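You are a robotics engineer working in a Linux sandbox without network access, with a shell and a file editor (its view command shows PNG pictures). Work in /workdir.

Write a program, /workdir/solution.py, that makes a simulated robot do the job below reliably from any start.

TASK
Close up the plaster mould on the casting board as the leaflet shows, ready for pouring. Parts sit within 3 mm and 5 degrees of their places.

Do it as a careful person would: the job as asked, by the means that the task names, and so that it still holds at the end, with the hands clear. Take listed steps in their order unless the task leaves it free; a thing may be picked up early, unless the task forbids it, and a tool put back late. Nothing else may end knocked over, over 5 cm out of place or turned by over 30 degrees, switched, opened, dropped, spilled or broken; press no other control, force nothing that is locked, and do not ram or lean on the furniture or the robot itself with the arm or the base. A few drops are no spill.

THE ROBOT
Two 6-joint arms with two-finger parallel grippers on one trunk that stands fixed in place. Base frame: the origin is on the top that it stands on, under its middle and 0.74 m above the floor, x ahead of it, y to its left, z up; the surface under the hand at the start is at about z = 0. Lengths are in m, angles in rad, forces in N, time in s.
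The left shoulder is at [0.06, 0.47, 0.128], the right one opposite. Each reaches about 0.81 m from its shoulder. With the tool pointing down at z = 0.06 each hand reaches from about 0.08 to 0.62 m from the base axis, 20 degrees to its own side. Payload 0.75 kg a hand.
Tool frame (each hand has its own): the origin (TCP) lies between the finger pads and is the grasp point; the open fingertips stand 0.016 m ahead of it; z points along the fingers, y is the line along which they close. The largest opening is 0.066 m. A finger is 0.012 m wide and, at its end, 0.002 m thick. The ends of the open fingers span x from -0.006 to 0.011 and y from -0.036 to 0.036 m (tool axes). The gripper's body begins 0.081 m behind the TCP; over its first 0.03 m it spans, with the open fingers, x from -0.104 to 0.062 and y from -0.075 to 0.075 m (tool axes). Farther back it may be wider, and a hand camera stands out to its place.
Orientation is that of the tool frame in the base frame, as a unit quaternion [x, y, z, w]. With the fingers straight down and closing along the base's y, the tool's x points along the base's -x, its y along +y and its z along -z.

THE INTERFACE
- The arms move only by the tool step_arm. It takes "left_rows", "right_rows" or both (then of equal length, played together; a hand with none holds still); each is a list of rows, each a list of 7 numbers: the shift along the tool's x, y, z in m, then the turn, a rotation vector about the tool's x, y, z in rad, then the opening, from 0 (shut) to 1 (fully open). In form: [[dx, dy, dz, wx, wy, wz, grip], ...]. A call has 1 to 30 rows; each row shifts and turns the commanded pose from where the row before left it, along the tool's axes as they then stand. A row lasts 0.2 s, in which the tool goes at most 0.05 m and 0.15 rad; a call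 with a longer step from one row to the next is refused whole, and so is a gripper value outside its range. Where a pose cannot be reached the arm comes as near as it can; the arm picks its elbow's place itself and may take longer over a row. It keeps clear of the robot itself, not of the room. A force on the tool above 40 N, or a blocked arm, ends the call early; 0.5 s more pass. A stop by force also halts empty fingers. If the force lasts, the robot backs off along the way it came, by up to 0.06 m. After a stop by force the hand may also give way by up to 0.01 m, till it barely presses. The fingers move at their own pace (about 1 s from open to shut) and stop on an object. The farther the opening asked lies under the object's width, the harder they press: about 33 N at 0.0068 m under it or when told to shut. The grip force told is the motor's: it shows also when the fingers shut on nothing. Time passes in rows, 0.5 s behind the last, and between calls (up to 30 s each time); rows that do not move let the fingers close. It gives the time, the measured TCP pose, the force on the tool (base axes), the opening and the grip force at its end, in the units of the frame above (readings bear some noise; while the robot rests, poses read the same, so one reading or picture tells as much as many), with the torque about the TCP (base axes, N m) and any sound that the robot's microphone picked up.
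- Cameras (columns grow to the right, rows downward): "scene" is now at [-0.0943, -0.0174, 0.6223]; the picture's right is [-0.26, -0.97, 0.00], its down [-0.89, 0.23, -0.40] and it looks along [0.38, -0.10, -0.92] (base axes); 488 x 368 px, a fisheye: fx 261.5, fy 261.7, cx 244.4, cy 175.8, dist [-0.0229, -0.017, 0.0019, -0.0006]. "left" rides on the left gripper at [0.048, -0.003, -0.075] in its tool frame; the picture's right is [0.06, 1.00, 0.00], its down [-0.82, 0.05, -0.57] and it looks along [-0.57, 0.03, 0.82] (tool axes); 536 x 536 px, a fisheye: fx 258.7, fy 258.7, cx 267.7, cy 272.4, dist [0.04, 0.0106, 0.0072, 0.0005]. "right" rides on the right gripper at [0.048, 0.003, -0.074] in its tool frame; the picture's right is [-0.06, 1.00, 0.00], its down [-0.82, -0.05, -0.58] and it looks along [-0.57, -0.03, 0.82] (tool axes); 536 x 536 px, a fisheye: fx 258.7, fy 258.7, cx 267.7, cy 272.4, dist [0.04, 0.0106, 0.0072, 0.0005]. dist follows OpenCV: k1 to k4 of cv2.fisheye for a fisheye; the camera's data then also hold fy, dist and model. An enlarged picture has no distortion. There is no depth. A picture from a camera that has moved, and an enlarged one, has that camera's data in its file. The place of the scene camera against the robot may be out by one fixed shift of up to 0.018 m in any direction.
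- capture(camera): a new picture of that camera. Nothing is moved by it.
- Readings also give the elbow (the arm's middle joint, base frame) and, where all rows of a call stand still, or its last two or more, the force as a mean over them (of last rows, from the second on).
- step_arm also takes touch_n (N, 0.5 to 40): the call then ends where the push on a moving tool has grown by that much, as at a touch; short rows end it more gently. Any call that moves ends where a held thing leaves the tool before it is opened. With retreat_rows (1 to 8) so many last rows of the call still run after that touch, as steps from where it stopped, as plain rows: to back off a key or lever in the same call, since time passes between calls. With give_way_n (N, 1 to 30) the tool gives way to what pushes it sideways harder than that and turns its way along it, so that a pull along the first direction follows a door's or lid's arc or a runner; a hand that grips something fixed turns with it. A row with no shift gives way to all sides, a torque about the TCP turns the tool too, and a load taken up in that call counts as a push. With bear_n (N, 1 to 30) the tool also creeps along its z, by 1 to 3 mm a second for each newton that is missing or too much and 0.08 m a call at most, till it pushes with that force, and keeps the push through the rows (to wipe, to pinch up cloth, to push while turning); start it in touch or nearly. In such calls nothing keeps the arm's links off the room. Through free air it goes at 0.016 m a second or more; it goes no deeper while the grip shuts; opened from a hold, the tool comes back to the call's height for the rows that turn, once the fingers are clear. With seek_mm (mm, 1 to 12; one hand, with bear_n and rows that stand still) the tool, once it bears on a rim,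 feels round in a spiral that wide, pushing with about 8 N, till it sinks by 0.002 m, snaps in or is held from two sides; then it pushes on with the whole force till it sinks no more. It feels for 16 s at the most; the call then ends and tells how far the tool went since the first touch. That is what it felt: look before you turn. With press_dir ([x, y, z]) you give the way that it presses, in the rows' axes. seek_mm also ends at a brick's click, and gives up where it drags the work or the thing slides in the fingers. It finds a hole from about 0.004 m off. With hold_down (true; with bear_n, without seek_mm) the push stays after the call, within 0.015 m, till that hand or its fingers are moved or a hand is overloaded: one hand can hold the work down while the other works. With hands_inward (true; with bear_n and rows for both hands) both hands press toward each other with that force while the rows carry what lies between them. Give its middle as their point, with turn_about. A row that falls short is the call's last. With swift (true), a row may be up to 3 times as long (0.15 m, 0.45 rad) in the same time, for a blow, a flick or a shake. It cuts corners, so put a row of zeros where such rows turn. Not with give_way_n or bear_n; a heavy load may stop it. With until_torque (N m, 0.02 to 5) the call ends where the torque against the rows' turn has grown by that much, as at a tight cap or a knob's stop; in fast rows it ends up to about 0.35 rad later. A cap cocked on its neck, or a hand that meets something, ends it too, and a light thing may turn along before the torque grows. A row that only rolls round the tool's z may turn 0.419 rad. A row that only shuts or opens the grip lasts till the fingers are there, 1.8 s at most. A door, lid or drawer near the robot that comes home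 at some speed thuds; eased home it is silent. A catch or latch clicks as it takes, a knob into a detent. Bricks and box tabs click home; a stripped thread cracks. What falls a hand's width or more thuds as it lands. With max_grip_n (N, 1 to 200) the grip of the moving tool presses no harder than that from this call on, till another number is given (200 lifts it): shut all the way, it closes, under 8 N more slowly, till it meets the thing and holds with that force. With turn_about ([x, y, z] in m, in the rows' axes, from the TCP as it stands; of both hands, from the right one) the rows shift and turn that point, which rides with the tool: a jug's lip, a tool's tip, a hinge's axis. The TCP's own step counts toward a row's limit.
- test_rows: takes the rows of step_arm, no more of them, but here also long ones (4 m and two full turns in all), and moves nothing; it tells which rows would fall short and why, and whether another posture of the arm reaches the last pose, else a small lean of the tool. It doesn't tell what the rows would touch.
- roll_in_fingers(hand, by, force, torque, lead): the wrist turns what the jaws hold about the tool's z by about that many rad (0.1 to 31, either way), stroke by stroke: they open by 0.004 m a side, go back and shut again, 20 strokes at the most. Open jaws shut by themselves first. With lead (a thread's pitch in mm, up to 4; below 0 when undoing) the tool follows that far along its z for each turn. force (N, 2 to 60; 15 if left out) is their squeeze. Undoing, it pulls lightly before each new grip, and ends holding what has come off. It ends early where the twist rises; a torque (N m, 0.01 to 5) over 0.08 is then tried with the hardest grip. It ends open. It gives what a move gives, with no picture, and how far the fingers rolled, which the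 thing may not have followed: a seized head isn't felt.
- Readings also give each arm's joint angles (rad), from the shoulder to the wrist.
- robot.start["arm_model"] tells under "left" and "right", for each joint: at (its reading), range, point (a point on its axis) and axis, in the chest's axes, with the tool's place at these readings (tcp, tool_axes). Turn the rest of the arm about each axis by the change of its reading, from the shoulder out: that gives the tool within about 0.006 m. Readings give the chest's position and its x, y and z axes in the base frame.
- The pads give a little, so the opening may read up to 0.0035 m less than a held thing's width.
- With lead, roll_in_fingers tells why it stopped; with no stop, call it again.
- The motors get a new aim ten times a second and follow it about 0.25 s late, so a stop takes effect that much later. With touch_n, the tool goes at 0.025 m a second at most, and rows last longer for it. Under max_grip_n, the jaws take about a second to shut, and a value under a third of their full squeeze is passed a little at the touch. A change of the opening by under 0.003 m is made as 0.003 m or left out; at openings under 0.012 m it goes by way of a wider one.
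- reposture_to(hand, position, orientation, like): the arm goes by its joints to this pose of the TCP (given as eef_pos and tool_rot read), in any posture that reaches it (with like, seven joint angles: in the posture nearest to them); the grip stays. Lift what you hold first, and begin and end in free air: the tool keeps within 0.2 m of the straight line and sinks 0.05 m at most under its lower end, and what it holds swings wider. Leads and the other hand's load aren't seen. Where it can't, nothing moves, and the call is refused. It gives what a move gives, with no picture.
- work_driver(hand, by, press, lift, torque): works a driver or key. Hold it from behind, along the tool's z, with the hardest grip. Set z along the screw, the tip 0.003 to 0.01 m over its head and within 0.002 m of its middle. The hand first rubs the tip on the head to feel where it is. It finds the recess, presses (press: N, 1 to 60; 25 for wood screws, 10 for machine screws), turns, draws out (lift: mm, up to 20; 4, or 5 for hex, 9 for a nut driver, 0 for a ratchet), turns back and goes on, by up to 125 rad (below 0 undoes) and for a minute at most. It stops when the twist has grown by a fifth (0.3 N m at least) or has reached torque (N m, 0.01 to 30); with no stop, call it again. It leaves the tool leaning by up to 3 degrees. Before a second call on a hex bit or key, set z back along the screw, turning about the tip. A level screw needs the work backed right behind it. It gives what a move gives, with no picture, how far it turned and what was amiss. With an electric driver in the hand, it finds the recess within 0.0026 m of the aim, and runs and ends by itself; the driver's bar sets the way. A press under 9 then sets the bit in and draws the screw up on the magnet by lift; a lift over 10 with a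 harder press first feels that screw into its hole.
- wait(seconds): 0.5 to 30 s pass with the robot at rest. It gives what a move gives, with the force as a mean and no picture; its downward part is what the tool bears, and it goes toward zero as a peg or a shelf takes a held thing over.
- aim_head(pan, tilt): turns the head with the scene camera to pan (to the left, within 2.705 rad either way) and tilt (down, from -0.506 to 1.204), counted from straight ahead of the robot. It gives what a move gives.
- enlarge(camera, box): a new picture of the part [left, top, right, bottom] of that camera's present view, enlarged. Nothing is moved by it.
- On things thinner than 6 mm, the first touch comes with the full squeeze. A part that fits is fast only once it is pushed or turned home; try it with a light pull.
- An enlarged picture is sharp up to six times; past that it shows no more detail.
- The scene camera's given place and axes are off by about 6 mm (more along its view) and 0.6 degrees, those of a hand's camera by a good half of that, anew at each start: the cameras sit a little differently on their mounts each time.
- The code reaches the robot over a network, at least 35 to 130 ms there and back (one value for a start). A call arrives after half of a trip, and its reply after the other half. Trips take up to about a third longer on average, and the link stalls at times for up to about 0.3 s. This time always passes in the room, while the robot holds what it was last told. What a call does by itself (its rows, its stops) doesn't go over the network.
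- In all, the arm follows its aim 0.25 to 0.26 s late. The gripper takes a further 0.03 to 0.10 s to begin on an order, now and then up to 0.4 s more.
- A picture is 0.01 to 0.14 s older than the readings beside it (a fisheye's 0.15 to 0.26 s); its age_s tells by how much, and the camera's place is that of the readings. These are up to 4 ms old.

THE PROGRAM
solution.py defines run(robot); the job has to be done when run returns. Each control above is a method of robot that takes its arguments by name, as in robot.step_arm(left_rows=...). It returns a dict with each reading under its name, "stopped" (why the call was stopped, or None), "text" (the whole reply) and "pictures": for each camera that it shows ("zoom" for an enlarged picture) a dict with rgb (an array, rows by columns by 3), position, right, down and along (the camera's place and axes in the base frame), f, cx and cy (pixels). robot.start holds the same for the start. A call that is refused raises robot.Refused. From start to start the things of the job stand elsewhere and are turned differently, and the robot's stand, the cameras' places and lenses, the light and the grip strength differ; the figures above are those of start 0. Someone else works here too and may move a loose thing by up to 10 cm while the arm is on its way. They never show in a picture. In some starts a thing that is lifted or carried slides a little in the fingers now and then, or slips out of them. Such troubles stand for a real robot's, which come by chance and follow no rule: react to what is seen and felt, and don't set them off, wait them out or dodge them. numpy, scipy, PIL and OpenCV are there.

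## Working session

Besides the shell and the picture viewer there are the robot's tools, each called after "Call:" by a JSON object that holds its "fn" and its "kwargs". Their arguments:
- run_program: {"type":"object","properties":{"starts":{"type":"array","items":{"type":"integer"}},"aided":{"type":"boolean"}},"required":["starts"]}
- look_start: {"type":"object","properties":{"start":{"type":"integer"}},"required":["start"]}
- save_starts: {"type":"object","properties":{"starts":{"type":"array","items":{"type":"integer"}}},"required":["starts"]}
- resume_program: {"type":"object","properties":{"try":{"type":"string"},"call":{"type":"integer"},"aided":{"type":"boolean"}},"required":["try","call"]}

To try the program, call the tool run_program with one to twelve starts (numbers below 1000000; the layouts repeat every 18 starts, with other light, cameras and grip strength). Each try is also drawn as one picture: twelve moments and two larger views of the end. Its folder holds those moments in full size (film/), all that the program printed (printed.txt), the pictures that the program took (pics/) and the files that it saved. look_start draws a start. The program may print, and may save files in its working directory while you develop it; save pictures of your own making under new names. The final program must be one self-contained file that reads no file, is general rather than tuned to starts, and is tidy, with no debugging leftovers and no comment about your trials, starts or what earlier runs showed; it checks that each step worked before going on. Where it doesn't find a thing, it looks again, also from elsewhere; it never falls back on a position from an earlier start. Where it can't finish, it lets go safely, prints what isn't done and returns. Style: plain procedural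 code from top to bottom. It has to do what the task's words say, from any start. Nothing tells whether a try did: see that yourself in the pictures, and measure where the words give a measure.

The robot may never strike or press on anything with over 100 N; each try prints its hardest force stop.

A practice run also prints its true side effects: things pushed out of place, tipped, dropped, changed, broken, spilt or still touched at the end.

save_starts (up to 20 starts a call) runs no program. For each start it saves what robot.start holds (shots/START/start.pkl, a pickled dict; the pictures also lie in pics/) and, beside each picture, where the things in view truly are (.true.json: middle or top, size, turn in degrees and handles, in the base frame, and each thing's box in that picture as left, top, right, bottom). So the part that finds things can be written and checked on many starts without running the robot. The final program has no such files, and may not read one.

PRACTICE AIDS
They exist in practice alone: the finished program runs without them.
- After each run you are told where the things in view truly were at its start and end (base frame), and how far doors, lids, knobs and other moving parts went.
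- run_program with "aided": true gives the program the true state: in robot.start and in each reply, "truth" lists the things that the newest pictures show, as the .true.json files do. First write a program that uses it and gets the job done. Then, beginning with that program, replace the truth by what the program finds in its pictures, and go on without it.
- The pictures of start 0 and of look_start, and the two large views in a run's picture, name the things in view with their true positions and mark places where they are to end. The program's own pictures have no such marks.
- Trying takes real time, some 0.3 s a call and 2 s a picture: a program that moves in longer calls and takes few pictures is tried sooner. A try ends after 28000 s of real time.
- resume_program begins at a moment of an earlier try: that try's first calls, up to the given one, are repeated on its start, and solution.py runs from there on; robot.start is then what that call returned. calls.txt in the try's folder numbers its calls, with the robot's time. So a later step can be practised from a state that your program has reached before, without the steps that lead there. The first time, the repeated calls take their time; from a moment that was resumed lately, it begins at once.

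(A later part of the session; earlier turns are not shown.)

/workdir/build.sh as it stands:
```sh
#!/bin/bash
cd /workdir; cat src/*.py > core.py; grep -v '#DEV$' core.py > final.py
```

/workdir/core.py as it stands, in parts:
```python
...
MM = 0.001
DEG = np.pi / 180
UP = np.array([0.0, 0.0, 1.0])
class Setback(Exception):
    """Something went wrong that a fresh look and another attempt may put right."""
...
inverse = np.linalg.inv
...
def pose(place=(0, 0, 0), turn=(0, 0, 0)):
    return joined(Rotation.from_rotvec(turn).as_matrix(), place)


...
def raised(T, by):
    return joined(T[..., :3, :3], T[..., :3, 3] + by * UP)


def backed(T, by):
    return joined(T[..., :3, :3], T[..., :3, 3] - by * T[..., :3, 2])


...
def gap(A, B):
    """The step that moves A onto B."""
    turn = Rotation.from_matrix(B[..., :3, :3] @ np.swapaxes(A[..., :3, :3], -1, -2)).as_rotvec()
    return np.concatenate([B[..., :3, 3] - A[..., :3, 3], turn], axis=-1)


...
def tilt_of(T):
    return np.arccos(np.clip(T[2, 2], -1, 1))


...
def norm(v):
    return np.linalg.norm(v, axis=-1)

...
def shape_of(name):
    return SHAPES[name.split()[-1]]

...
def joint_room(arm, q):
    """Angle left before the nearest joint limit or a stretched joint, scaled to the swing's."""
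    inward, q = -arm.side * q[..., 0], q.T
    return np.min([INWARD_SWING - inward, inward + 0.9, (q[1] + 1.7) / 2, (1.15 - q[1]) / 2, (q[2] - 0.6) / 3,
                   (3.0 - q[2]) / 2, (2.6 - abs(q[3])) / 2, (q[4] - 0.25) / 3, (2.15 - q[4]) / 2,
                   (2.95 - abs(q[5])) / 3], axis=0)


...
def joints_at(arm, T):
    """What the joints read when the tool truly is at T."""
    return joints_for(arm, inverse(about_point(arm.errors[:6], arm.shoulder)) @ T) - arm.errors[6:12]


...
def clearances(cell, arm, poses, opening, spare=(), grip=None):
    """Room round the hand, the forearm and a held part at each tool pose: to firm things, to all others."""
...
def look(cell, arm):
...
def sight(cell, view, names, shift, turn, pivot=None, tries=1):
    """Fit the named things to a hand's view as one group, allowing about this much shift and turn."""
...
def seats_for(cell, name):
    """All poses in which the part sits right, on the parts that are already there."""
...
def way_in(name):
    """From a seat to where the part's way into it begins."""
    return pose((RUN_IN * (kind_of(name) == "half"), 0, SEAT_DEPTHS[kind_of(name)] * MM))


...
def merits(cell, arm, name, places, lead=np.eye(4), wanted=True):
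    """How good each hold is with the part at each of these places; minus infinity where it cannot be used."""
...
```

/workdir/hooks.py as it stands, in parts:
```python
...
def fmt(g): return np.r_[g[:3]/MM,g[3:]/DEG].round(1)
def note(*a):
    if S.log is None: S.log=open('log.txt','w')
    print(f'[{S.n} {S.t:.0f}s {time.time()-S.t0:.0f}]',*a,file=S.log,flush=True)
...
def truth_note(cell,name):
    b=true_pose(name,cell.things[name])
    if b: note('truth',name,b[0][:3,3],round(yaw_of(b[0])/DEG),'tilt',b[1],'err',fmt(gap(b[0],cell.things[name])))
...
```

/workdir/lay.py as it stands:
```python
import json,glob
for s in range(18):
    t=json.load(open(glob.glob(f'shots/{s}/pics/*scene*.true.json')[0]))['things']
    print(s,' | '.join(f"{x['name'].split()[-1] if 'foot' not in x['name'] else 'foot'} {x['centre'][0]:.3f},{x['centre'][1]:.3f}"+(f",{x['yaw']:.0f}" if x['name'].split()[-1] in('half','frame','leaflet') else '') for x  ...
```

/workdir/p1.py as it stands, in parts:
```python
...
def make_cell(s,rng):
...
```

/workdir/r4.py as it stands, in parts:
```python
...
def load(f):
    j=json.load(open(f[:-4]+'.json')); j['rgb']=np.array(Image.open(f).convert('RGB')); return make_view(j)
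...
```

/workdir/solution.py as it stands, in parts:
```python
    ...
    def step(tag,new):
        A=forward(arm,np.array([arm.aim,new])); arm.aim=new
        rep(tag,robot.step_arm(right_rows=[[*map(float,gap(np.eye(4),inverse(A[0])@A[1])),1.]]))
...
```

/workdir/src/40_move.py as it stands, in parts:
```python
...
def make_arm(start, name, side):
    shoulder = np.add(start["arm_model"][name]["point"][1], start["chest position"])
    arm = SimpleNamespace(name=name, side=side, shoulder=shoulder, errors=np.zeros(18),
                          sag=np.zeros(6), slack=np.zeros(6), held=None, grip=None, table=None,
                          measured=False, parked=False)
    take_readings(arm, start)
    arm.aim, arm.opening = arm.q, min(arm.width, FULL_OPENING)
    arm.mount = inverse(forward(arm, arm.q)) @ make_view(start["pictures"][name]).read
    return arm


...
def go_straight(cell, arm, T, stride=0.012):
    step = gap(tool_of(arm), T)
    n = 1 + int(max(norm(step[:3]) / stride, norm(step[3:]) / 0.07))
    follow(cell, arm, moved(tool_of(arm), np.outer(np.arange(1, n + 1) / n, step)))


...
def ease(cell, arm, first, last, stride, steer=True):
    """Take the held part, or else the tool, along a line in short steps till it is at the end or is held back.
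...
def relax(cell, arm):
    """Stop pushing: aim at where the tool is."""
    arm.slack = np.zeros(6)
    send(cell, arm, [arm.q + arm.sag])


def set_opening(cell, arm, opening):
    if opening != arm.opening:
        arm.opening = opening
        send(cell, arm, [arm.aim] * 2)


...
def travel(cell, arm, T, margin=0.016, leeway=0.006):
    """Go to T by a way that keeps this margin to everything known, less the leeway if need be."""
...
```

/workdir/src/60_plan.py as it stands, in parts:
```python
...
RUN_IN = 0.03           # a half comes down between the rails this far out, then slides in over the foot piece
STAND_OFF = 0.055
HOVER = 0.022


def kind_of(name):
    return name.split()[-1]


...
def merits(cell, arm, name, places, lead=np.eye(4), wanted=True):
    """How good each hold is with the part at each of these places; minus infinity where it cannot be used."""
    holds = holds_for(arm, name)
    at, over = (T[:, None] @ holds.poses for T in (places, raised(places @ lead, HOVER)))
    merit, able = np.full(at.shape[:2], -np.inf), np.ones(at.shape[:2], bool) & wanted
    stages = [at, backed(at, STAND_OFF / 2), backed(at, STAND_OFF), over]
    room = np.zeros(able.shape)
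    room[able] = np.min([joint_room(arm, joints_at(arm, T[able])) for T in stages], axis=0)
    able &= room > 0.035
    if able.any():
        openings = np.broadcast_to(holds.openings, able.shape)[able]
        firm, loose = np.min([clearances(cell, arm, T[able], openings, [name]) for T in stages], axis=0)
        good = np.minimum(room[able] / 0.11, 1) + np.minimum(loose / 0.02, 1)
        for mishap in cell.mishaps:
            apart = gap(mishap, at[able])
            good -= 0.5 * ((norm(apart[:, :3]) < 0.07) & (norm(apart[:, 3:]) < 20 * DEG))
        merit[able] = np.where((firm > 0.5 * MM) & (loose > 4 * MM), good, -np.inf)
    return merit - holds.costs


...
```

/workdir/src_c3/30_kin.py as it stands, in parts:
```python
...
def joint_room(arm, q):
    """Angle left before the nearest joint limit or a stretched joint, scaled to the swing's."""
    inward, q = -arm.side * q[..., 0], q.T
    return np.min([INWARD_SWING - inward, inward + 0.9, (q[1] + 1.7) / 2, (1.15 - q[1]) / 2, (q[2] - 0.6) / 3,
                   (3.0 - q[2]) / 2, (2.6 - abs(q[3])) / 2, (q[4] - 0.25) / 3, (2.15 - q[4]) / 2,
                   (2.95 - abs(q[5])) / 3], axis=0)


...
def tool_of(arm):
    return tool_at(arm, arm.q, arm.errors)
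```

```bash
cd /workdir && cat src/70_handle.py src/90_run.py
```

```text
# ---------------------------------------------------------------- taking and placing

def take(cell, arm, name, hold):
    """Pick the part up with this hold, looking at it on the way in."""
    set_opening(cell, arm, HOLDS[kind_of(name)].opening)
    travel(cell, arm, backed(cell.things[name] @ hold, STAND_OFF))
    for back, doubt in ((STAND_OFF, 6 * MM), (STAND_OFF / 2, 2 * MM)):
        fit = sight(cell, look(cell, arm), [name], [doubt, doubt, 3 * MM], np.array([0.7, 0.7, 4]) * DEG, tries=2)
        if fit.share < 0.55 or norm(fit.step[:3]) > 3 * doubt:
            raise Setback(f"the {name} is not where it was")
        cell.things[name] = fit.motion @ cell.things[name]
        truth_note(cell, name)  #DEV
        goal = cell.things[name] @ hold
        if ease(cell, arm, backed(goal, back), backed(goal, back - STAND_OFF / 2), 5 * MM, free=True) > 3 * MM:
            raise Setback(f"the fingers met something on the way to the {name}")
    set_opening(cell, arm, 0)
    note("gripped", name, arm.width, fmt(gap(tool_of(arm), cell.things[name] @ hold)))  #DEV
    if arm.width < 4 * MM:
        raise Setback(f"the fingers shut beside the {name}")
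    arm.held, arm.grip = name, inverse(tool_of(arm)) @ cell.things[name]
    lift(cell, arm)
    sight_load(cell, arm, look(cell, arm))


def lift(cell, arm):
    """Raise the held part off whatever it stands on or in."""
    go_straight(cell, arm, raised(tool_of(arm), 0.012), 0.004)
    for _ in range(5):
        go_straight(cell, arm, raised(tool_of(arm), 0.012), 0.006)
        if clearances(cell, arm, tool_of(arm)[None], arm.width, grip=arm.grip)[0] > 4 * MM:
            break


def sight_load(cell, arm, view):
    """See how the part sits in the fingers now."""
    fit = sight(cell, view, [arm.held], 3 * MM, (1 if shape_of(arm.held).round else 3) * DEG, tries=2)
    if fit.share < 0.7:
        fit = max(fit, sight(cell, view, [arm.held], 8 * MM, 10 * DEG, tries=4), key=lambda fit: fit.share)
    if fit.share < 0.5:
        raise Setback(f"the {arm.held} has shifted in the fingers")
    note("chi", round(fit.step @ fit.known @ fit.step, 1))  #DEV
    if fit.step @ fit.known @ fit.step > 9:
        cell.things[arm.held] = fit.motion @ cell.things[arm.held]
        arm.grip = inverse(tool_of(arm)) @ cell.things[arm.held]
    truth_note(cell, arm.held)  #DEV


def sight_mould(cell, view):
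    """How the board and what is on it seem shifted to this arm."""
    fit = sight(cell, view, ["board", *cell.seated], 2 * MM, 0.4 * DEG, view.fingers[1][:3, 3])
    if fit.share < 0.45:
        raise Setback("the mould does not look as it should")
    return fit.motion


def ease_load(cell, arm, first, last, free=False):
    return ease(cell, arm, first @ inverse(arm.grip), last @ inverse(arm.grip), 2.5 * MM, free)


def let_go(cell, arm):
    relax(cell, arm)
    name, arm.held, arm.grip = arm.held, None, None
    set_opening(cell, arm, min(arm.width + 0.012, FULL_OPENING))
    set_opening(cell, arm, HOLDS[kind_of(name)].opening)
    go_straight(cell, arm, backed(tool_of(arm), STAND_OFF), 0.006)


def put_on_table(cell, arm, place):
    travel(cell, arm, raised(place, HOVER) @ inverse(arm.grip))
    sight_load(cell, arm, look(cell, arm))
    go_straight(cell, arm, raised(place, 0.01) @ inverse(arm.grip), 4 * MM)
    if ease_load(cell, arm, raised(place, 0.01), place) > 5 * MM:
        raise Setback(f"something is under the {arm.held}")
    let_go(cell, arm)


def line_up(cell, arm, entry):
    """Bring the held part down to just over its entry, by sight. Gives the shift that this arm sees there."""
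    for first, last in ((HOVER, 0.01), (0.01, 3 * MM)):
        view = look(cell, arm)
        seen = sight_mould(cell, view)
        sight_load(cell, arm, view)
        ease_load(cell, arm, raised(seen @ entry, first), raised(seen @ entry, last), free=True)
    return seen


def insert(cell, arm, seat):
    """Take the held part along its guide from just over the entry to the seat; tells whether it got there."""
    start = raised(seat @ way_in(arm.held), 3 * MM)
    if kind_of(arm.held) == "half":
        skim = raised(seat, 1.5 * MM)
        outside = skim @ pose((RUN_IN, 0, 0))
        if ease_load(cell, arm, start, outside) > 3 * MM or ease_load(cell, arm, outside, skim) > 2 * MM:
            return False
        start = skim
    return ease_load(cell, arm, start, seat) < 3 * MM


def put_in_seat(cell, arm, seat):
    entry = seat @ way_in(arm.held)
    travel(cell, arm, raised(entry, HOVER) @ inverse(arm.grip))
    for allowed in np.array([1.2, 1.2, 1.5, 2, 3]) * MM:
        seen = line_up(cell, arm, entry)
        if norm(gap(cell.things[arm.held], seen @ entry)[:2]) < allowed and insert(cell, arm, seen @ seat):
            return let_go(cell, arm)
        note("BLOCKED" if norm(gap(cell.things[arm.held], seen @ entry)[:2]) < allowed else "OFF")  #DEV
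        relax(cell, arm)
        go_straight(cell, arm, raised(tool_of(arm), entry[2, 3] + HOVER - cell.things[arm.held][2, 3]), 4 * MM)
        go_straight(cell, arm, raised(seen @ entry, HOVER) @ inverse(arm.grip), 6 * MM)
    raise Setback(f"the {arm.held} does not go in")


def sits_right(cell, name):
    miss = gap(cell.things[name], seats_for(cell, name))
    turn = norm(miss[:, 3:]).min() if not shape_of(name).round else tilt_of(cell.things[name])
    note("sits", name, fmt(miss[norm(miss[:, 3:]).argmin()]))  #DEV
    return norm(miss[0, :2]) < 2.4 * MM and abs(miss[0, 2]) < 3 * MM and turn < 3.5 * DEG


def inspect(cell, arm, name):
    """Measure against the board where the parts of the mould are, the new one with them; tells whether it sits."""
    view = look(cell, arm)
    seen = inverse(sight(cell, view, ["board"], 2 * MM, 0.4 * DEG, view.fingers[1][:3, 3]).motion)
    view.place, view.fingers = seen @ view.place, (view.fingers[0], seen @ view.fingers[1])
    for other in (name, *cell.seated):
        fit = sight(cell, view, [other], 2 * MM, 1.5 * DEG, tries=1 + (other == name))
        if fit.share > 0.6 and fit.hits > 80:
            cell.things[other] = fit.motion @ cell.things[other]
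        elif other == name:
            return False
        note("inspect", other, fmt(gap(cell.things["board"], cell.things[other])))  #DEV
        truth_note(cell, other)  #DEV
    return sits_right(cell, name)


# ---------------------------------------------------------------- the job

def clear_the_view(cell):
    """Take both hands out to their own sides, the outer one first."""
    for arm in sorted(cell.arms, key=lambda arm: -arm.side * tool_of(arm)[1, 3]):
        here = tool_of(arm)
        go_straight(cell, arm, joined(here[:3, :3], (min(here[0, 3], 0.29), here[1, 3], max(here[2, 3], 0.25))), 0.02)
        park(cell, arm)


def free_the_hand(cell, arm):
    """Whatever state the hand is in: put down what it holds, and park it."""
    if arm.parked:
        return
    take_readings(arm, cell.robot.wait(seconds=1.0))
    if arm.held and arm.width < 4 * MM:
        print(f"The {arm.held} has slipped out of the fingers.")
        arm.held, arm.grip = None, None
    if arm.held:
        lift(cell, arm)
        put_on_table(cell, arm, resting_place(cell, arm))
    elif np.minimum(*clearances(cell, arm, tool_of(arm)[None], arm.width)) < 0.012:
        go_straight(cell, arm, backed(tool_of(arm), STAND_OFF), 0.006)
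    park(cell, arm)


def survey(cell):
    """Bring the places of all loose things up to date."""
    if "board" not in cell.things:
        clear_the_view(cell)
        cell.robot.aim_head(pan=0.0, tilt=1.2)
        cell.robot.wait(seconds=0.5)
        find_board(cell)
        find_leaflet(cell)
    find_things(cell, (*PARTS[len(cell.seated):], "beaker"))
    halves = [name for name in ("left half", "right half") if name in cell.things and name not in cell.seated]
    cell.things.update(zip(halves, sorted((cell.things[name] for name in halves), key=lambda T: -T[1, 3])))


def advance(cell):
    """Do the next thing that the job needs."""
    for arm in cell.arms:
        if not arm.measured:
            measure_arm(cell, arm)
            cell.things["stand"] = pose(arm.errors[:3])
            return
    checkpoint(cell, PARTS[len(cell.seated)])  #DEV
    move, to_seat = next_move(cell)
    note("PLAN", move.name, to_seat, move.arm.name, round(move.merit, 2), fmt(gap(pose(turn=(np.pi, 0, 0)), move.hold)), move.place[:2, 3])  #DEV
    take(cell, move.arm, move.name, move.hold)
    if not to_seat:
        return put_on_table(cell, move.arm, move.place)
    put_in_seat(cell, move.arm, move.place)
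    if not inspect(cell, move.arm, move.name):
        raise Setback(f"the {move.name} does not sit right")
    cell.seated.append(move.name)


def run(robot):
    robot = spy(robot)  #DEV
    cell = SimpleNamespace(robot=robot, things={"stand": np.eye(4)}, seated=[], head_error=np.eye(4),
                           arms=[make_arm(robot.start, "left", 1), make_arm(robot.start, "right", -1)])
    cell = restored(cell)  #DEV
    setbacks = 0
    for _ in range(40):
        try:
            if "board" in cell.things:
                for arm in cell.arms:
                    free_the_hand(cell, arm)
            if len(cell.seated) == len(PARTS) or setbacks > 8:
                break
            survey(cell)
            advance(cell)
        except (Setback, robot.Refused) as trouble:
            print(f"Setback: {trouble}.")
            note("SETBACK", trouble)  #DEV
            setbacks += 1
    missing = PARTS[len(cell.seated):]
    print(f"Not done: the {', '.join(missing)} not in place." if missing else "The mould is closed up.")
```

```bash
cd /workdir && cat hooks.py main_dev.py summ.sh p1.py p3.py; python3 lay.py
```

```text
# development hooks: logging, overlays, truth
import core, time, pickle, os, cv2, numpy as np
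from PIL import Image
from core import *
np.set_printoptions(precision=4,suppress=True,linewidth=200)
S=SimpleNamespace(t=0,n=0,truth={},log=None,pics=0,t0=time.time(),cell=None,saved=[],cam='left',width=.066,resume=None)
def fmt(g): return np.r_[g[:3]/MM,g[3:]/DEG].round(1)
def note(*a):
    if S.log is None: S.log=open('log.txt','w')
    print(f'[{S.n} {S.t:.0f}s {time.time()-S.t0:.0f}]',*a,file=S.log,flush=True)
def draw(view,bodies,hiders=(),col=(255,0,255),im=None):
    im=np.clip(view.rgb,0,255).astype('u1').copy() if im is None else im
    for u in project(view,outline(view,bodies,hiders)[:,:3]): cv2.circle(im,tuple(int(round(a*8)) for a in u),5,col,-1,cv2.LINE_AA,3)
    return im
def show(cell,view,names,fit):
    S.pics+=1
    note('sight',S.pics,names,round(fit.share,2),fit.hits,fmt(fit.step),'col',round(float(colour_share(view,shape_of(names[0]),fit.motion@cell.things[names[0]],[*others_of(cell,names),view.fingers])),2))
    im=draw(view,[(s,fit.motion@T) for s,T in bodies_of(cell,names)],[*others_of(cell,names),view.fingers])
    cv2.putText(im,f'{S.pics} {names[0]} {fit.share:.2f}',(4,18),0,.6,(255,255,0),2)
    with open('sights.pkl','ab') as f: pickle.dump(dict(k=S.pics,n=S.n,cam=S.cam,place=view.place,names=names,things=dict(cell.things),tool=view.fingers[1],width=S.last.get(S.cam+'_width',S.width),motion=fit.motion,share=fit.share,truth=S.truth,table=view.table),f)
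    os.makedirs('ov',exist_ok=True); Image.fromarray(im).save(f'ov/{S.pics:03d}.jpg',quality=88)
class Spy:
    def __init__(s,robot): s.r=robot; s.start=robot.start; s.Refused=robot.Refused; s.keep(robot.start)
    def keep(s,r):
        S.t=r.get('time_s',S.t)
        if r.get('truth'): S.truth=r['truth']
        S.last=r
    def __getattr__(s,k):
        f=getattr(s.r,k)
        def g(**kw):
            r=f(**kw); S.n+=1; s.keep(r); S.cam=kw.get('camera',S.cam)
            for l in r.get('text','').split('\n'):
                if any(w in l for w in ('sound','thud','click','heard','crack')): note('SOUND',l)
            return r
        return g
def true_pose(name,near):
    k=name.split()[-1]; best=None
    for t in S.truth:
        if k in t['name'].split():
            T=upright(*t['centre'][:2],t['foot_top_z'][0],t['yaw']*DEG)@pose((-SHAPES[k].middle[0],0,0))
            if k=='leaflet': T=upright(*t['centre'][:2],0,(t['yaw']+90)*DEG)@pose((-.091,0,0))
            if best is None or norm(T[:3,3]-near[:3,3])<norm(best[0][:3,3]-near[:3,3]): best=(T,t['tilt'])
    return best
def truth_note(cell,name):
    b=true_pose(name,cell.things[name])
    if b: note('truth',name,b[0][:3,3],round(yaw_of(b[0])/DEG),'tilt',b[1],'err',fmt(gap(b[0],cell.things[name])))
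core.note=note; core.fmt=fmt; core.show=show; core.truth_note=truth_note
def cell_force(arm): return S.last.get(arm.name+'_ft_force')
core.cell_force=cell_force
def trace(arm,start,goal):
    with open('trace.txt','a') as f: print(S.n,arm.side,int(bool(arm.held)),*np.r_[start,goal,arm.aim,arm.q,arm.slack].round(5),file=f)
core.trace=trace
def checkpoint(cell,tag):
    r=cell.robot; cell.robot=None
    pickle.dump((cell,S.n),open(f'cp_{S.n}_{tag.replace(" ","_")}.pkl','wb')); cell.robot=r
def restored(cell):
    if S.resume:
        r=cell.robot; cell,S.n=pickle.load(open(S.resume,'rb')); cell.robot=r
    return cell
core.checkpoint=checkpoint; core.restored=restored; core.spy=Spy
import sys; sys.path.insert(0,'/workdir')
from hooks import *
#!/bin/bash
# short digest of runs: summ.sh runs/NNN_*
for d in "$@"; do echo "== $d"; grep -E "PLAN|SETBACK|BLOCKED|OFF|HALT|SOUND|sits|errors" $d/log.txt | cut -c1-170 | sed -E 's/ +/ /g'; done
from hooks import *
import json,glob,sys,time
core.note=lambda *a:None
def make_cell(s,rng):
    st=pickle.load(open(f'shots/{s}/start.pkl','rb'))
    cell=SimpleNamespace(robot=None,things={"stand":np.eye(4),"board":upright(.14,0)},seated=[],mishaps=[],arms=[make_arm(st,"left",1),make_arm(st,"right",-1)])
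    for a in cell.arms:
        a.errors=rng.normal(size=18)*np.r_[[3*MM]*2,MM,[.1*DEG]*3,[.3*DEG]*3,[2*DEG]*3,[0]*6]; a.q=joints_at(a,parking_place(a))
    cell.things['leaflet']=upright(.42,0,0,0)@pose((-.091,0,0))
    hs=[]
    for t in json.load(open(f'shots/{s}/pics/000_scene.true.json'))['things']:
        k=[k for k in SHAPES if k in t['name'].split()][0]
        T=upright(*t['centre'][:2],0,t['yaw']*DEG)@pose((-SHAPES[k].middle[0],0,0))
        if k=='leaflet': T=upright(*t['centre'][:2],0,(t['yaw']+90)*DEG)@pose((-.091,0,0))
        if k=='half': hs.append(T)
        else: cell.things[k]=T
    cell.things.update(zip(('left half','right half'),sorted(hs,key=lambda T:-T[1,3])))
    return cell
if __name__=='__main__':
    rng=np.random.default_rng(0)
    for k in range(12):
        cell=make_cell(1,rng)
        for n in PARTS[:4]: cell.things[n]=seats_for(cell,n)[0]; cell.seated.append(n)
        m=direct_move(cell,'collar'); here=merits(cell,cell.arms[0],'collar',cell.things['collar'][None])
        print(round(m.merit,2),np.isfinite(here).sum(),here.max().round(2),fmt(gap(pose(turn=(np.pi,0,0)),m.hold)))
from p1 import *
def play_out(cell):
    out=[]
    for _ in range(14):
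        if len(cell.seated)==6: break
        t=time.time()
        try: m,seat=next_move(cell)
        except Setback as e: out.append('FAIL '+str(e)); break
        lean=np.arccos(-m.hold[2,2])/DEG
        out.append(f"{m.name.replace(' half','')}{'' if seat else '>ASIDE'}:{m.arm.name[0]}{m.merit:.1f}/{lean:.0f}/{m.opening*1000:.0f}"+(f'[{time.time()-t:.0f}s]' if time.time()-t>3 else ''))
        cell.things[m.name]=m.place
        if seat: cell.seated.append(m.name)
    return out
if __name__=='__main__':
    rng=np.random.default_rng(int(sys.argv[1]))
    for s in (range(18) if len(sys.argv)<3 else map(int,sys.argv[2:])): print(s,*play_out(make_cell(s,rng)),flush=True)
0 foot 0.154,0.163 | half 0.184,-0.339,102 | half 0.110,0.252,-103 | frame 0.078,-0.211,10 | collar 0.013,0.167 | sieve 0.219,0.402 | leaflet 0.423,0.098,-87
1 foot 0.050,0.153 | half 0.231,-0.241,61 | half 0.180,0.331,32 | frame 0.045,-0.306,170 | collar 0.055,0.339 | sieve 0.162,0.162 | leaflet 0.382,0.079,-89
2 foot 0.248,-0.128 | half 0.296,-0.292,110 | half 0.248,0.037,12 | frame 0.114,-0.268,49 | collar 0.143,0.208 | sieve 0.247,0.193 | leaflet 0.417,0.115,-95
3 foot 0.317,0.235 | half 0.153,-0.340,151 | half 0.247,0.032,-1 | frame 0.043,-0.212,-169 | collar 0.129,0.317 | sieve 0.013,0.264
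4 foot 0.282,0.087 | half 0.249,-0.194,7 | half 0.240,0.248,104 | frame 0.068,-0.295,146 | collar 0.105,0.230 | sieve 0.256,0.004 | leaflet 0.445,-0.021,-97
5 foot 0.033,0.190 | half 0.216,-0.142,-64 | half 0.278,0.366,64 | frame 0.058,-0.264,110 | collar 0.071,0.307 | sieve 0.181,0.318
6 foot 0.261,0.097 | half 0.266,-0.166,-6 | half 0.114,0.278,-10 | frame 0.130,-0.293,-28 | collar 0.080,0.175 | sieve 0.366,0.311 | leaflet 0.429,-0.058,-85
7 foot 0.067,0.189 | half 0.230,-0.157,13 | half 0.244,0.141,-155 | frame 0.062,-0.256,159 | collar 0.047,0.293 | sieve 0.212,0.305 | leaflet 0.404,-0.115,-89
8 foot 0.004,0.121 | half 0.171,-0.186,125 | half 0.312,0.409,-7 | frame 0.000,-0.136,90 | collar 0.099,0.318 | sieve 0.121,0.196 | leaflet 0.385,0.088,-85
9 foot 0.026,0.107 | half 0.221,-0.331,-173 | half 0.240,0.137,-142 | frame 0.038,-0.300,-159 | collar 0.197,0.265 | sieve 0.080,0.293
10 foot 0.274,0.454 | half 0.209,-0.274,-131 | half 0.113,0.207,-117 | frame 0.041,-0.247,-109 | collar 0.269,0.328 | sieve 0.178,0.299 | leaflet 0.419,-0.044,-87
11 foot 0.149,0.245 | half 0.228,-0.234,-107 | half 0.306,0.285,73 | frame 0.034,-0.228,-126 | collar 0.057,0.182 | sieve 0.087,0.338 | leaflet 0.415,-0.077,-90
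12 foot 0.126,0.163 | half 0.163,-0.313,18 | half 0.003,0.121,138 | frame 0.022,-0.269,-49 | collar 0.060,0.276 | sieve 0.147,0.327 | leaflet 0.414,-0.159,-96
13 foot 0.247,0.051 | half 0.243,-0.158,32 | half 0.248,0.229,151 | frame 0.070,-0.251,82 | collar 0.018,0.151 | sieve 0.314,0.382
14 foot 0.086,0.169 | half 0.213,-0.264,-11 | half 0.189,0.172,-110 | frame 0.073,-0.237,73 | collar 0.197,0.440 | sieve 0.127,0.290 | leaflet 0.432,0.080,-104
15 foot 0.099,0.335 | half 0.211,-0.187,-28 | half 0.234,0.142,-126 | frame 0.064,-0.229,83 | collar 0.040,0.135 | sieve 0.321,0.339 | leaflet 0.420,-0.060,-90
16 foot 0.005,0.136 | half 0.156,-0.289,-83 | half 0.155,0.240,22 | frame 0.015,-0.193,99 | collar 0.064,0.254 | sieve 0.312,0.334 | leaflet 0.435,0.020,-102
17 foot 0.004,0.128 | half 0.275,-0.266,122 | half 0.128,0.179,-84 | frame 0.049,-0.205,161 | collar 0.238,0.158 | sieve 0.100,0.312 | leaflet 0.401,0.065,-90
```

View /workdir/start0/pics/000_scene.png

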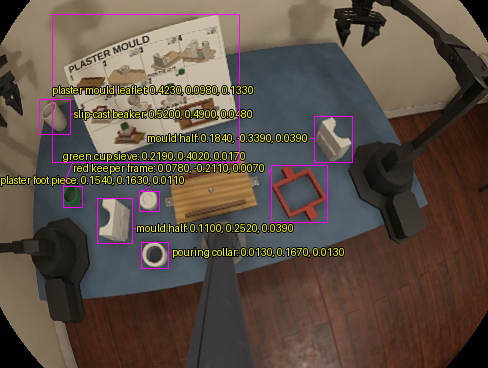

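```bash
cd /workdir && cp -r src src_c4 && cat p2.py && ./build.sh && python3 p3.py 1 0 2 5 12 15
```

```text
from p1 import *
rng=np.random.default_rng(0)
cell=make_cell(1,rng); arm=cell.arms[0]; arm.errors*=0
for n in PARTS[:4]: cell.things[n]=seats_for(cell,n)[0]; cell.seated.append(n)
cell.things['collar']=upright(.055,.339)
H=range(0,360,5); L=range(-70,71,5)
h=make_holds(66,[((0,0,10),H,L,0)]); lab=np.array([(a,b) for a in H for b in L])
at=cell.things['collar']@h.poses
for b in (0,.027,.055):
    T=backed(at,b); q=joints_at(arm,T); room=joint_room(arm,q); firm,loose=clearances(cell,arm,T,.066,['collar'])
    if b==0: R,F,Lo,Q=room,firm,loose,q
    else: R,F,Lo=np.minimum(R,room),np.minimum(F,firm),np.minimum(Lo,loose)
sc=np.minimum(np.minimum(R/.035,Lo/.004),F/.002)
for i in np.argsort(-sc)[:25]: print(lab[i],R[i].round(3),(Lo[i]*1000).round(1),(F[i]*1000).round(1),Q[i].round(2))
0 foot:l3.5/18/66 left>ASIDE:l7.5/12/52 left:l3.7/20/52 right:r3.2/16/52 FAIL the frame is out of reach
2 foot:r2.9/18/66 left:l3.4/12/52 right:r3.6/20/52 frame>ASIDE:r6.6/0/42 frame:l2.7/28/42 collar:l3.6/18/66 sieve:l3.6/18/66
5 foot:l3.0/37/66 left:l3.7/20/52 right:r3.6/20/52 frame>ASIDE:r5.0/18/32 frame:l2.7/32/42 collar:l3.1/28/66 sieve:l3.6/18/66
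12 foot:l3.4/28/66 left>ASIDE:l3.3/48/52 left:l3.6/20/52 right:r3.7/20/52 frame>ASIDE:r5.2/28/32 frame:r2.8/28/42 collar:l3.1/28/66 sieve:l3.4/28/66
15 foot:l3.1/28/66 left:l3.5/16/52 right:r3.7/20/52 frame>ASIDE:r5.3/18/32 frame:r2.6/32/42 collar:l2.9/37/66 sieve:l3.5/18/66
```

```bash
cd /workdir && ls runs/ && cat runs/021*/log.txt | cut -c1-200 | head -150
```

```text
001_start0
003_start4
004_start4
005_start4
006_start4
007_start4
008_start22
009_start9
010_start10
010_start32
011_start22
011_start4
012_start0
012_start22
013_start4
014_start10
014_start22
014_start4
015_start4
016_start1
016_start2
019_start1
019_start2
019_start3
020_start1
021_start1
022_start1
023_start1
[0 0s 0] travel right 2 -70.0 [100. 100.]
[0 0s 1] travel left 2 -70.0 [100. 100.]
```

```bash
cd /workdir && cat > p4.py <<'EOF'
from p1 import *
rng=np.random.default_rng(int(sys.argv[1]))
for k in range(int(sys.argv[2])):
    cell=make_cell(0,rng)
    for n in PARTS[:3]: cell.things[n]=seats_for(cell,n)[0]; cell.seated.append(n)
    for n in ('collar','sieve'): del cell.things[n]
    seats=seats_for(cell,'frame'); holds=HOLDS['frame']
    for arm in cell.arms:
        m=merits(cell,arm,'frame',seats,way_in('frame'))
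        s,h=np.unravel_index(m.argmax(),m.shape)
        at=seats[s]@holds.poses[h]; over=raised(seats[s]@way_in('frame'),HOVER)@holds.poses[h]
        st=np.array([at,backed(at,STAND_OFF/2),backed(at,STAND_OFF),over])
        q=joints_at(arm,st)
        print(k,arm.name,np.isfinite(m).sum(),m.max().round(2),fmt(gap(pose(turn=(np.pi,0,0)),holds.poses[h]))[:3],round(np.arccos(-at[2,2])/DEG),joint_room(arm,q).round(3),q[0].round(2),np.round(clearances(cell,arm,st,holds.openings[h],['frame']),3).tolist(), (arm.errors[6:12]/DEG).round(1))
EOF
python3 p4.py 0 8; grep -h errors runs/*/log.txt | cut -c1-200
```

```text
0 left 0 -inf [-67.1   0.   18.1] 56 [-0.242 -0.252 -0.26  -0.283] [-1.47  1.29  0.2   0.23  2.63 -2.92] [[0.011, 0.033, 0.048, 0.025], [0.059, 0.068, 0.07, 0.077]] [ 0.4  0.3 -0.2 -2.5 -1.2  0.1]
0 right 4 0.99 [67.9  0.  17.7] 32 [0.04  0.053 0.068 0.04 ] [1.3  0.03 2.22 0.41 0.4  2.55] [[0.011, 0.03, 0.046, 0.026], [0.062, 0.074, 0.085, 0.075]] [ 0.3  0.  -0.2 -1.8 -0.9  0.4]
1 left 0 -inf [-67.1   0.   18.1] 56 [-0.205 -0.215 -0.224 -0.246] [-1.46  1.29  0.2   0.2   2.56 -2.98] [[0.011, 0.033, 0.048, 0.025], [0.059, 0.068, 0.071, 0.077]] [ 0.4  0.2  0.1 -0.6  2.9  3.9]
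1 right 6 1.03 [67.4  0.  18. ] 28 [0.035 0.047 0.059 0.036] [1.31 0.07 2.14 0.29 0.47 2.67] [[0.011, 0.029, 0.043, 0.027], [0.06, 0.071, 0.082, 0.074]] [-0.1 -0.4  0.5 -1.   0.7 -0.5]
2 left 0 -inf [-67.1   0.   18.1] 56 [-0.237 -0.247 -0.256 -0.279] [-1.46  1.29  0.2   0.2   2.62 -2.89] [[0.011, 0.033, 0.048, 0.025], [0.059, 0.068, 0.071, 0.077]] [ 0.   0.6  0.1 -1.3 -0.8 -2.2]
2 right 4 0.97 [67.9  0.  17.7] 32 [0.038 0.059 0.074 0.045] [1.3  0.03 2.22 0.44 0.36 2.51] [[0.011, 0.03, 0.046, 0.026], [0.062, 0.074, 0.085, 0.075]] [ 0.  -0.2 -0.4 -2.8  1.   2. ]
3 left 8 1.09 [67.4  0.  18. ] 28 [0.041 0.053 0.065 0.041] [-1.3   0.07  2.13 -0.3   0.45 -2.69] [[0.011, 0.029, 0.043, 0.027], [0.06, 0.071, 0.082, 0.074]] [ 0.2 -0.2  0.4  1.5  1.7  2.3]
3 right 4 1.1 [67.4  0.  18. ] 28 [0.042 0.054 0.066 0.043] [1.3  0.05 2.14 0.24 0.43 2.62] [[0.011, 0.029, 0.043, 0.027], [0.06, 0.071, 0.082, 0.074]] [ 0.1  0.4 -0.   2.1  2.8  2.3]
4 left 0 -inf [-67.1   0.   18.1] 56 [-0.233 -0.243 -0.252 -0.274] [-1.46  1.29  0.2   0.2   2.62 -2.87] [[0.011, 0.033, 0.048, 0.025], [0.059, 0.069, 0.071, 0.077]] [-0.1  0.  -0.3 -1.  -0.  -3. ]
4 right 4 1.04 [67.4  0.  18. ] 28 [0.036 0.046 0.058 0.036] [1.31 0.06 2.14 0.26 0.44 2.66] [[0.011, 0.029, 0.043, 0.027], [0.06, 0.071, 0.082, 0.074]] [0.5 0.3 0.3 0.1 1.8 0.7]
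5 left 10 1.01 [67.9  0.  17.7] 32 [0.043 0.056 0.071 0.043] [-1.3   0.03  2.21 -0.37  0.45 -2.5 ] [[0.011, 0.03, 0.046, 0.026], [0.062, 0.074, 0.085, 0.075]] [-0.1  0.4  0.1 -0.9 -3.9 -2.6]
5 right 6 1.06 [67.9  0.  17.7] 32 [0.048 0.062 0.077 0.049] [1.29 0.04 2.2  0.44 0.4  2.5 ] [[0.011, 0.03, 0.046, 0.026], [0.062, 0.074, 0.085, 0.075]] [ 0.2 -0.1  0.  -2.6 -0.9  2.8]
6 left 2 0.86 [63.6 -0.  20.3] 32 [0.037 0.054 0.069 0.042] [-1.3   0.03  2.19 -0.42  0.36  0.57] [[0.011, 0.03, 0.046, 0.026], [0.062, 0.074, 0.085, 0.075]] [-0.2  0.2 -0.2  2.7  2.  -0.3]
6 right 4 1.09 [67.4  0.  18. ] 28 [0.041 0.052 0.064 0.042] [1.3  0.07 2.12 0.29 0.43 2.66] [[0.011, 0.029, 0.043, 0.027], [0.06, 0.071, 0.082, 0.074]] [ 0.4 -0.1  0.3 -1.   3.5  0.4]
7 left 0 -inf [-67.1   0.   18.1] 56 [-0.25  -0.26  -0.269 -0.291] [-1.46  1.28  0.2   0.19  2.65 -2.91] [[0.011, 0.033, 0.05, 0.025], [0.061, 0.07, 0.072, 0.077]] [-0.2  0.7 -0.2 -0.9 -2.1 -0.7]
7 right 0 -inf [-67.1   0.   18.1] 56 [ 0.049  0.04   0.032 -0.002] [ 1.27  0.03  2.49  2.43  0.4  -2.68] [[0.011, 0.033, 0.056, 0.025], [0.075, 0.069, 0.052, 0.077]] [ 0.  -0.2 -0.4  2.8  0.9 -0.7]
[56 71s 38] errors left [ 6.8 10.   1.1  0.1 -0.6  0.4] [ 0.98  0.18  0.34 -3.73  1.2  -2.01] [ 4.2 -2.  -7.5 -0.  -0.   0. ] 0.57
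[94 144s 64] errors right [-1.2  6.6  2.7 -0.2 -0.3  0.1] [ 0.17  0.28  0.23 -1.15 -1.48  3.17] [ 0.2 -1.4  3.9 -0.2 -0.2  0.3] 0.53
[56 75s 38] errors left [ -8.9 -12.4   1.2   0.2  -0.1  -0.3] [-0.63  0.17  0.08  4.85  0.62 -0.84] [-0.3 -0.6  0.7 -0.1 -0.3 -0.2] 0.48
[94 145s 63] errors right [-7.2 -8.5  2.4 -0.2 -0.2  0.3] [ 0.62  0.16  0.02 -1.47 -1.23 -3.36] [-3.9 -1.  -4.6 -0.1  0.   0.1] 0.68
[54 71s 31] errors left [ 19.9 -10.4   1.2   0.1  -0.2  -0.3] [-0.72  0.17  0.23  4.91  0.72 -0.45] [-0.4 -3.7 -0.8 -0.   0.1  0.1] 0.68
[92 148s 57] errors right [18.3 -4.7  1.8  0.   0.   0.2] [ 0.51  0.23 -0.01 -1.63 -1.22 -3.11] [-3.4 -2.3 -0.6 -0.4  0.2  0. ] 0.54
[54 71s 36] errors left [18.9 -9.6  2.   0.2 -0.2 -0.3] [-0.67  0.37 -0.02  4.88  0.72 -0.35] [-0.5 -3.7 -0.9 -0.   0.1  0.1] 0.69
[92 148s 63] errors right [18.3 -4.9  1.7  0.1 -0.1  0.2] [ 0.5   0.34 -0.07 -1.6  -1.2  -3.09] [-3.5 -2.2 -0.4 -0.3  0.2  0.1] 0.55
[55 76s 38] errors left [-7.6  1.4  2.7  0.1 -0.3 -0.1] [-0.17  0.42  0.07  0.95 -1.34 -3.18] [ 0.5 -1.4  0.2  0.1  0.2  0. ] 0.6
[103 156s 72] errors right [-1.3  5.2  1.9 -0.3  0.1  0.2] [ 0.52  0.2  -0.32 -3.19  1.81  0.02] [ 6.3 -1.7 -4.3  0.1  0.1 -0. ] 0.73
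[56 76s 36] errors left [ 1.  10.9  2.3 -0.1  0.2  0.1] [ 0.3   0.01 -0.31 -2.08  0.13  0.95] [ 1.  -1.  -3.2 -0.2  0.  -0. ] 0.62
[96 148s 63] errors right [-15.6   5.    2.7  -0.    0.2  -0.1] [-0.17 -0.11 -0.25  0.21 -3.48 -3.12] [-3.1 -0.6 -0.6  0.1 -0.3  0. ] 0.55
[54 74s 36] errors left [-7.6  0.6  2.2  0.1 -0.2 -0.1] [-0.21  0.31  0.08  1.06 -1.28 -3.22] [ 0.5 -1.5  0.2  0.2  0.2  0. ] 0.6
[96 151s 64] errors right [-1.9  4.9  1.9 -0.2  0.1  0.2] [ 0.52  0.24 -0.3  -3.22  1.8   0.02] [ 6.2 -1.8 -4.3  0.2  0.1  0. ] 0.57
[55 75s 35] errors left [ 0.6  9.9  1.5 -0.   0.2  0.1] [ 0.31 -0.14 -0.29 -2.06  0.22  0.99] [ 1.2 -1.  -3.1 -0.1  0.1 -0. ] 0.59
[95 147s 62] errors right [-15.5   5.1   2.2   0.1   0.3  -0. ] [-0.11 -0.22 -0.09  0.1  -3.49 -2.99] [-3.  -0.8 -0.7  0.2 -0.2  0. ] 0.6
[54 68s 34] errors left [-10.4  -9.1   0.9   0.    0.2  -0.2] [-0.42 -0.12 -0.19 -0.32 -2.52  1.09] [-0.6 -0.  -3.4 -0.1 -0.1  0. ] 0.72
[94 140s 60] errors right [-18.5 -10.7   2.   -0.1  -0.5  -0.1] [-0.11  0.58 -0.06 -1.52 -1.62 -0.56] [ 4.1 -1.4 -3.9  0.4  0.2  0. ] 0.65
```

```bash
cd /workdir && python3 - <<'EOF'
import re
def sub(f,a,b,n=1):
    s=open(f).read(); assert a in s,(f,a); open(f,'w').write(s.replace(a,b) if n==0 else s.replace(a,b,n))
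sub('src/30_kin.py','(q[4] - 0.25) / 3','(q[4] - 0.2) / 3')
sub('src/60_plan.py','able &= room > 0.035','able &= room > 0.022')
sub('src/40_move.py','held=None, grip=None, table=None,','held=None, grip=None, span=None, table=None,')
sub('src/90_run.py','seated=[], head_error','seated=[], mishaps=[], head_error')
sub('src/90_run.py','take(cell, move.arm, move.name, move.hold)','take(cell, move)')
EOF
cat > src/70_handle.py <<'EOF'


# ---------------------------------------------------------------- taking and placing

def take(cell, move):
    """Pick the part up with the move's hold, looking at it on the way in."""
    arm, name = move.arm, move.name
    set_opening(cell, arm, move.opening)
    travel(cell, arm, backed(cell.things[name] @ move.hold, STAND_OFF))
    for back, doubt in ((STAND_OFF, 6 * MM), (STAND_OFF / 2, 2 * MM)):
        fit = sight(cell, look(cell, arm), [name], [doubt, doubt, 3 * MM], np.array([0.7, 0.7, 4]) * DEG, tries=2)
        if fit.share < 0.55 or norm(fit.step[:3]) > 3 * doubt:
            raise Setback(f"the {name} is not where it was")
        cell.things[name] = fit.motion @ cell.things[name]
        truth_note(cell, name)  #DEV
        goal = cell.things[name] @ move.hold
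        if ease(cell, arm, backed(goal, back), backed(goal, back - STAND_OFF / 2), 5 * MM) > 3 * MM:
            raise Setback(f"the fingers met something on the way to the {name}")
    set_opening(cell, arm, 0)
    note("gripped", name, arm.width, fmt(gap(tool_of(arm), cell.things[name] @ move.hold)))  #DEV
    arm.held, arm.grip, arm.span = name, inverse(tool_of(arm)) @ cell.things[name], move.opening
    lift(cell, arm)
    sight_load(cell, arm, look(cell, arm))


def lift(cell, arm):
    """Raise the held part off whatever it stands on or in."""
    go_straight(cell, arm, raised(tool_of(arm), 0.012), 0.004)
    for _ in range(5):
        go_straight(cell, arm, raised(tool_of(arm), 0.012), 0.006)
        if clearances(cell, arm, tool_of(arm)[None], arm.width, grip=arm.grip)[0] > 4 * MM:
            break


def sight_load(cell, arm, view):
    """See how the part sits in the fingers now."""
    fit = sight(cell, view, [arm.held], 3 * MM, (1 if shape_of(arm.held).round else 3) * DEG, tries=2)
    if fit.share < 0.7:
        wide = sight(cell, view, [arm.held], 8 * MM, 10 * DEG, tries=4)
        fit = wide if wide.share > fit.share + 0.1 else fit
    if fit.share < 0.5:
        raise Setback(f"the {arm.held} has shifted in the fingers")
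    note("chi", round(fit.step @ fit.known @ fit.step, 1))  #DEV
    if fit.step @ fit.known @ fit.step > 9:
        cell.things[arm.held] = fit.motion @ cell.things[arm.held]
        arm.grip = inverse(tool_of(arm)) @ cell.things[arm.held]
    truth_note(cell, arm.held)  #DEV


def sight_mould(cell, view):
    """How the board and what is on it seem shifted to this arm."""
    fit = sight(cell, view, ["board", *cell.seated], 2 * MM, 0.4 * DEG, view.fingers[1][:3, 3])
    if fit.share < 0.45:
        raise Setback("the mould does not look as it should")
    return fit.motion


def let_go(cell, arm):
    relax(cell, arm)
    arm.held, arm.grip = None, None
    set_opening(cell, arm, min(arm.width + 0.012, arm.span))
    set_opening(cell, arm, arm.span)
    go_straight(cell, arm, backed(tool_of(arm), STAND_OFF), 0.006)


def put_on_table(cell, arm, place):
    travel(cell, arm, raised(place, HOVER) @ inverse(arm.grip))
    sight_load(cell, arm, look(cell, arm))
    if ease(cell, arm, raised(place, HOVER), raised(place, 5 * MM), 5 * MM) > 3 * MM:
        raise Setback(f"something is under the {arm.held}")
    ease(cell, arm, raised(place, 5 * MM), place, 2.5 * MM, steer=False)
    let_go(cell, arm)


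def glide(arm, entry, height):
    """A pose on the way down to the entry. It slants a little, so that the shoulder keeps swinging one way."""
    outward = arm.side * np.cross(UP, entry[:3, 3] - arm.shoulder)
    return pose(height * UP + 0.15 * (height - OVER_ENTRY) * outward / norm(outward)) @ entry


def line_up(cell, arm, entry):
    """Bring the held part down to just over its entry, by sight. Gives the shift that this arm sees there."""
    for first, last in ((HOVER, HOVER / 2), (HOVER / 2, OVER_ENTRY)):
        view = look(cell, arm)
        seen = sight_mould(cell, view)
        sight_load(cell, arm, view)
        ease(cell, arm, glide(arm, seen @ entry, first), glide(arm, seen @ entry, last), 2.5 * MM)
    return seen


def insert(cell, arm, seat):
    """Take the held part along its guide from just over the entry to the seat; tells whether it got there."""
    start, end = raised(seat @ way_in(arm.held), OVER_ENTRY), raised(seat, 0.6 * MM)
    if kind_of(arm.held) == "half":
        outside, inside = (raised(seat, 2 * MM) @ pose((x, 0, 0)) for x in (RUN_IN, -0.6 * MM))
        if ease(cell, arm, start, outside, 2.5 * MM, steer=False) > 3 * MM:
            return False
        if ease(cell, arm, outside, inside, 2.5 * MM) > 2.2 * MM:
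            return False
        start = raised(seat, 2 * MM)
    return ease(cell, arm, start, end, 2.5 * MM, steer=False) < 2.5 * MM


def put_in_seat(cell, arm, seat):
    entry = seat @ way_in(arm.held)
    travel(cell, arm, glide(arm, entry, HOVER) @ inverse(arm.grip))
    for allowed in np.array([1.2, 1.2, 1.5, 2, 3]) * MM:
        seen = line_up(cell, arm, entry)
        off = norm(gap(cell.things[arm.held], seen @ entry)[:2])
        note("LINED", arm.held, fmt(gap(seen @ entry, cell.things[arm.held])))  #DEV
        truth_note(cell, arm.held)  #DEV
        if off < allowed and insert(cell, arm, seen @ seat):
            return let_go(cell, arm)
        note("BLOCKED" if off < allowed else "OFF")  #DEV
        relax(cell, arm)
        go_straight(cell, arm, raised(tool_of(arm), entry[2, 3] + HOVER - cell.things[arm.held][2, 3]), 4 * MM)
        go_straight(cell, arm, glide(arm, seen @ entry, HOVER) @ inverse(arm.grip), 6 * MM)
    raise Setback(f"the {arm.held} does not go in")


def sits_right(cell, name):
    miss = gap(cell.things[name], seats_for(cell, name))
    turn = norm(miss[:, 3:]).min() if not shape_of(name).round else tilt_of(cell.things[name])
    note("sits", name, fmt(miss[norm(miss[:, 3:]).argmin()]))  #DEV
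    return norm(miss[0, :2]) < 2.4 * MM and abs(miss[0, 2]) < 3 * MM and turn < 3.5 * DEG


def inspect(cell, arm, name):
    """Measure against the board where the parts of the mould are, the new one with them; tells whether it sits."""
    view = look(cell, arm)
    seen = inverse(sight(cell, view, ["board"], 2 * MM, 0.4 * DEG, view.fingers[1][:3, 3]).motion)
    view.place, view.fingers = seen @ view.place, (view.fingers[0], seen @ view.fingers[1])
    for other in (name, *cell.seated):
        fit = sight(cell, view, [other], 2 * MM, 1.5 * DEG, tries=1 + (other == name))
        if fit.share > 0.6 and fit.hits > 80:
            cell.things[other] = fit.motion @ cell.things[other]
        elif other == name:
            return False
        note("inspect", other, fmt(gap(cell.things["board"], cell.things[other])))  #DEV
        truth_note(cell, other)  #DEV
    return sits_right(cell, name)
EOF
python3 - <<'EOF'
s=open('/workdir/src/60_plan.py').read()
s=s.replace("HOVER = 0.022\n","HOVER = 0.022\nOVER_ENTRY = 0.003\n")
open('/workdir/src/60_plan.py','w').write(s)
EOF
sed -i 's/PLAN|SETBACK/PLAN|LINED|SETBACK/' summ.sh
./build.sh && cp main_dev.py solution.py && python3 p4.py 0 8 | cut -c1-110
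```

```text
0 left 18 0.88 [67.9  0.  17.7] 32 [0.028 0.041 0.056 0.028] [-1.31  0.03  2.21 -0.34  0.4  -2.56] [[0.011, 0.
0 right 18 0.99 [67.9  0.  17.7] 32 [0.04  0.053 0.068 0.04 ] [1.3  0.03 2.22 0.41 0.4  2.55] [[0.011, 0.03, 0
1 left 6 0.93 [67.9  0.  17.7] 32 [0.034 0.047 0.062 0.034] [-1.31  0.04  2.2  -0.39  0.33 -2.61] [[0.011, 0.0
1 right 18 1.04 [67.9  0.  17.7] 32 [0.046 0.06  0.075 0.046] [1.3  0.05 2.19 0.42 0.37 2.54] [[0.011, 0.03, 0
2 left 12 0.87 [67.9  0.  17.7] 32 [0.026 0.039 0.053 0.027] [-1.32  0.03  2.21 -0.36  0.39 -2.53] [[0.011, 0.
2 right 18 1.04 [67.9  0.  17.7] 32 [0.045 0.059 0.074 0.045] [1.3  0.03 2.22 0.44 0.36 2.51] [[0.011, 0.03, 0
3 left 18 1.1 [67.9  0.  17.7] 32 [0.052 0.066 0.081 0.052] [-1.29  0.05  2.18 -0.42  0.36 -2.57] [[0.011, 0.0
3 right 16 1.1 [67.4  0.  18. ] 28 [0.042 0.054 0.066 0.043] [1.3  0.05 2.14 0.24 0.43 2.62] [[0.011, 0.029, 0
4 left 14 0.94 [67.9  0.  17.7] 32 [0.034 0.047 0.062 0.034] [-1.31  0.03  2.21 -0.36  0.39 -2.52] [[0.011, 0.
4 right 14 1.04 [67.9  0.  17.7] 32 [0.046 0.059 0.074 0.046] [1.3  0.04 2.19 0.39 0.35 2.54] [[0.011, 0.03, 0
5 left 32 1.01 [67.9  0.  17.7] 32 [0.043 0.056 0.071 0.043] [-1.3   0.03  2.21 -0.37  0.45 -2.5 ] [[0.011, 0.
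5 right 26 1.06 [67.9  0.  17.7] 32 [0.048 0.062 0.077 0.049] [1.29 0.04 2.2  0.44 0.4  2.5 ] [[0.011, 0.03, 0
6 left 12 1.04 [67.9  0.  17.7] 32 [0.045 0.058 0.073 0.045] [-1.3   0.02  2.21 -0.43  0.35 -2.55] [[0.011, 0.
6 right 12 1.09 [67.4  0.  18. ] 28 [0.041 0.052 0.064 0.042] [1.3  0.07 2.12 0.29 0.43 2.66] [[0.011, 0.029, 
7 left 22 0.92 [67.9  0.  17.7] 32 [0.033 0.046 0.06  0.033] [-1.31  0.02  2.22 -0.36  0.41 -2.56] [[0.011, 0.
7 right 2 0.73 [68.3  0.  17.2] 36 [0.023 0.038 0.054 0.023] [1.32 0.01 2.28 0.5  0.27 2.42] [[0.011, 0.03, 0.
```

```bash
cd /workdir && python3 - <<'EOF'
import pickle
st=pickle.load(open('shots/0/start.pkl','rb'))
m=st['arm_model']['left']
for k,v in m.items(): print(k,v)
EOF
```

```text
at [0.10489, -0.25063, 0.0, 1.60675, 0.00052, 1.80258, 0.10297]
range [[-3.05433, 3.05433], [-1.81514, 1.22173], [0.0, 0.0], [0.03491, 3.10669], [-3.05433, 3.05433], [-1.8326, 2.19911], [-3.05433, 3.05433]]
point [[0.06, 0.47, -0.048], [0.06, 0.47, 0.0], [0.06, 0.47, 0.0], [0.0434, 0.4718, 0.3054], [0.2377, 0.4513, 0.348], [0.3349, 0.4411, 0.3693], [0.3331, 0.4412, 0.2646]]
axis [[0.0, 0.0, -1.0], [0.1047, 0.9945, 0.0], [0.0, 0.0, 0.0], [0.1047, 0.9945, 0.0], [-0.9717, 0.1023, -0.2131], [0.1048, 0.9945, -0.0005], [0.0171, -0.0013, 0.9999]]
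slides [False, False, False, False, False, False, False]
tcp [0.3315, 0.4413, 0.1696]
tool_axes [[-0.9999, 0.0012, 0.0163], [0.0012, 1.0, 0.0013], [-0.0163, 0.0013, -0.9999]]
```

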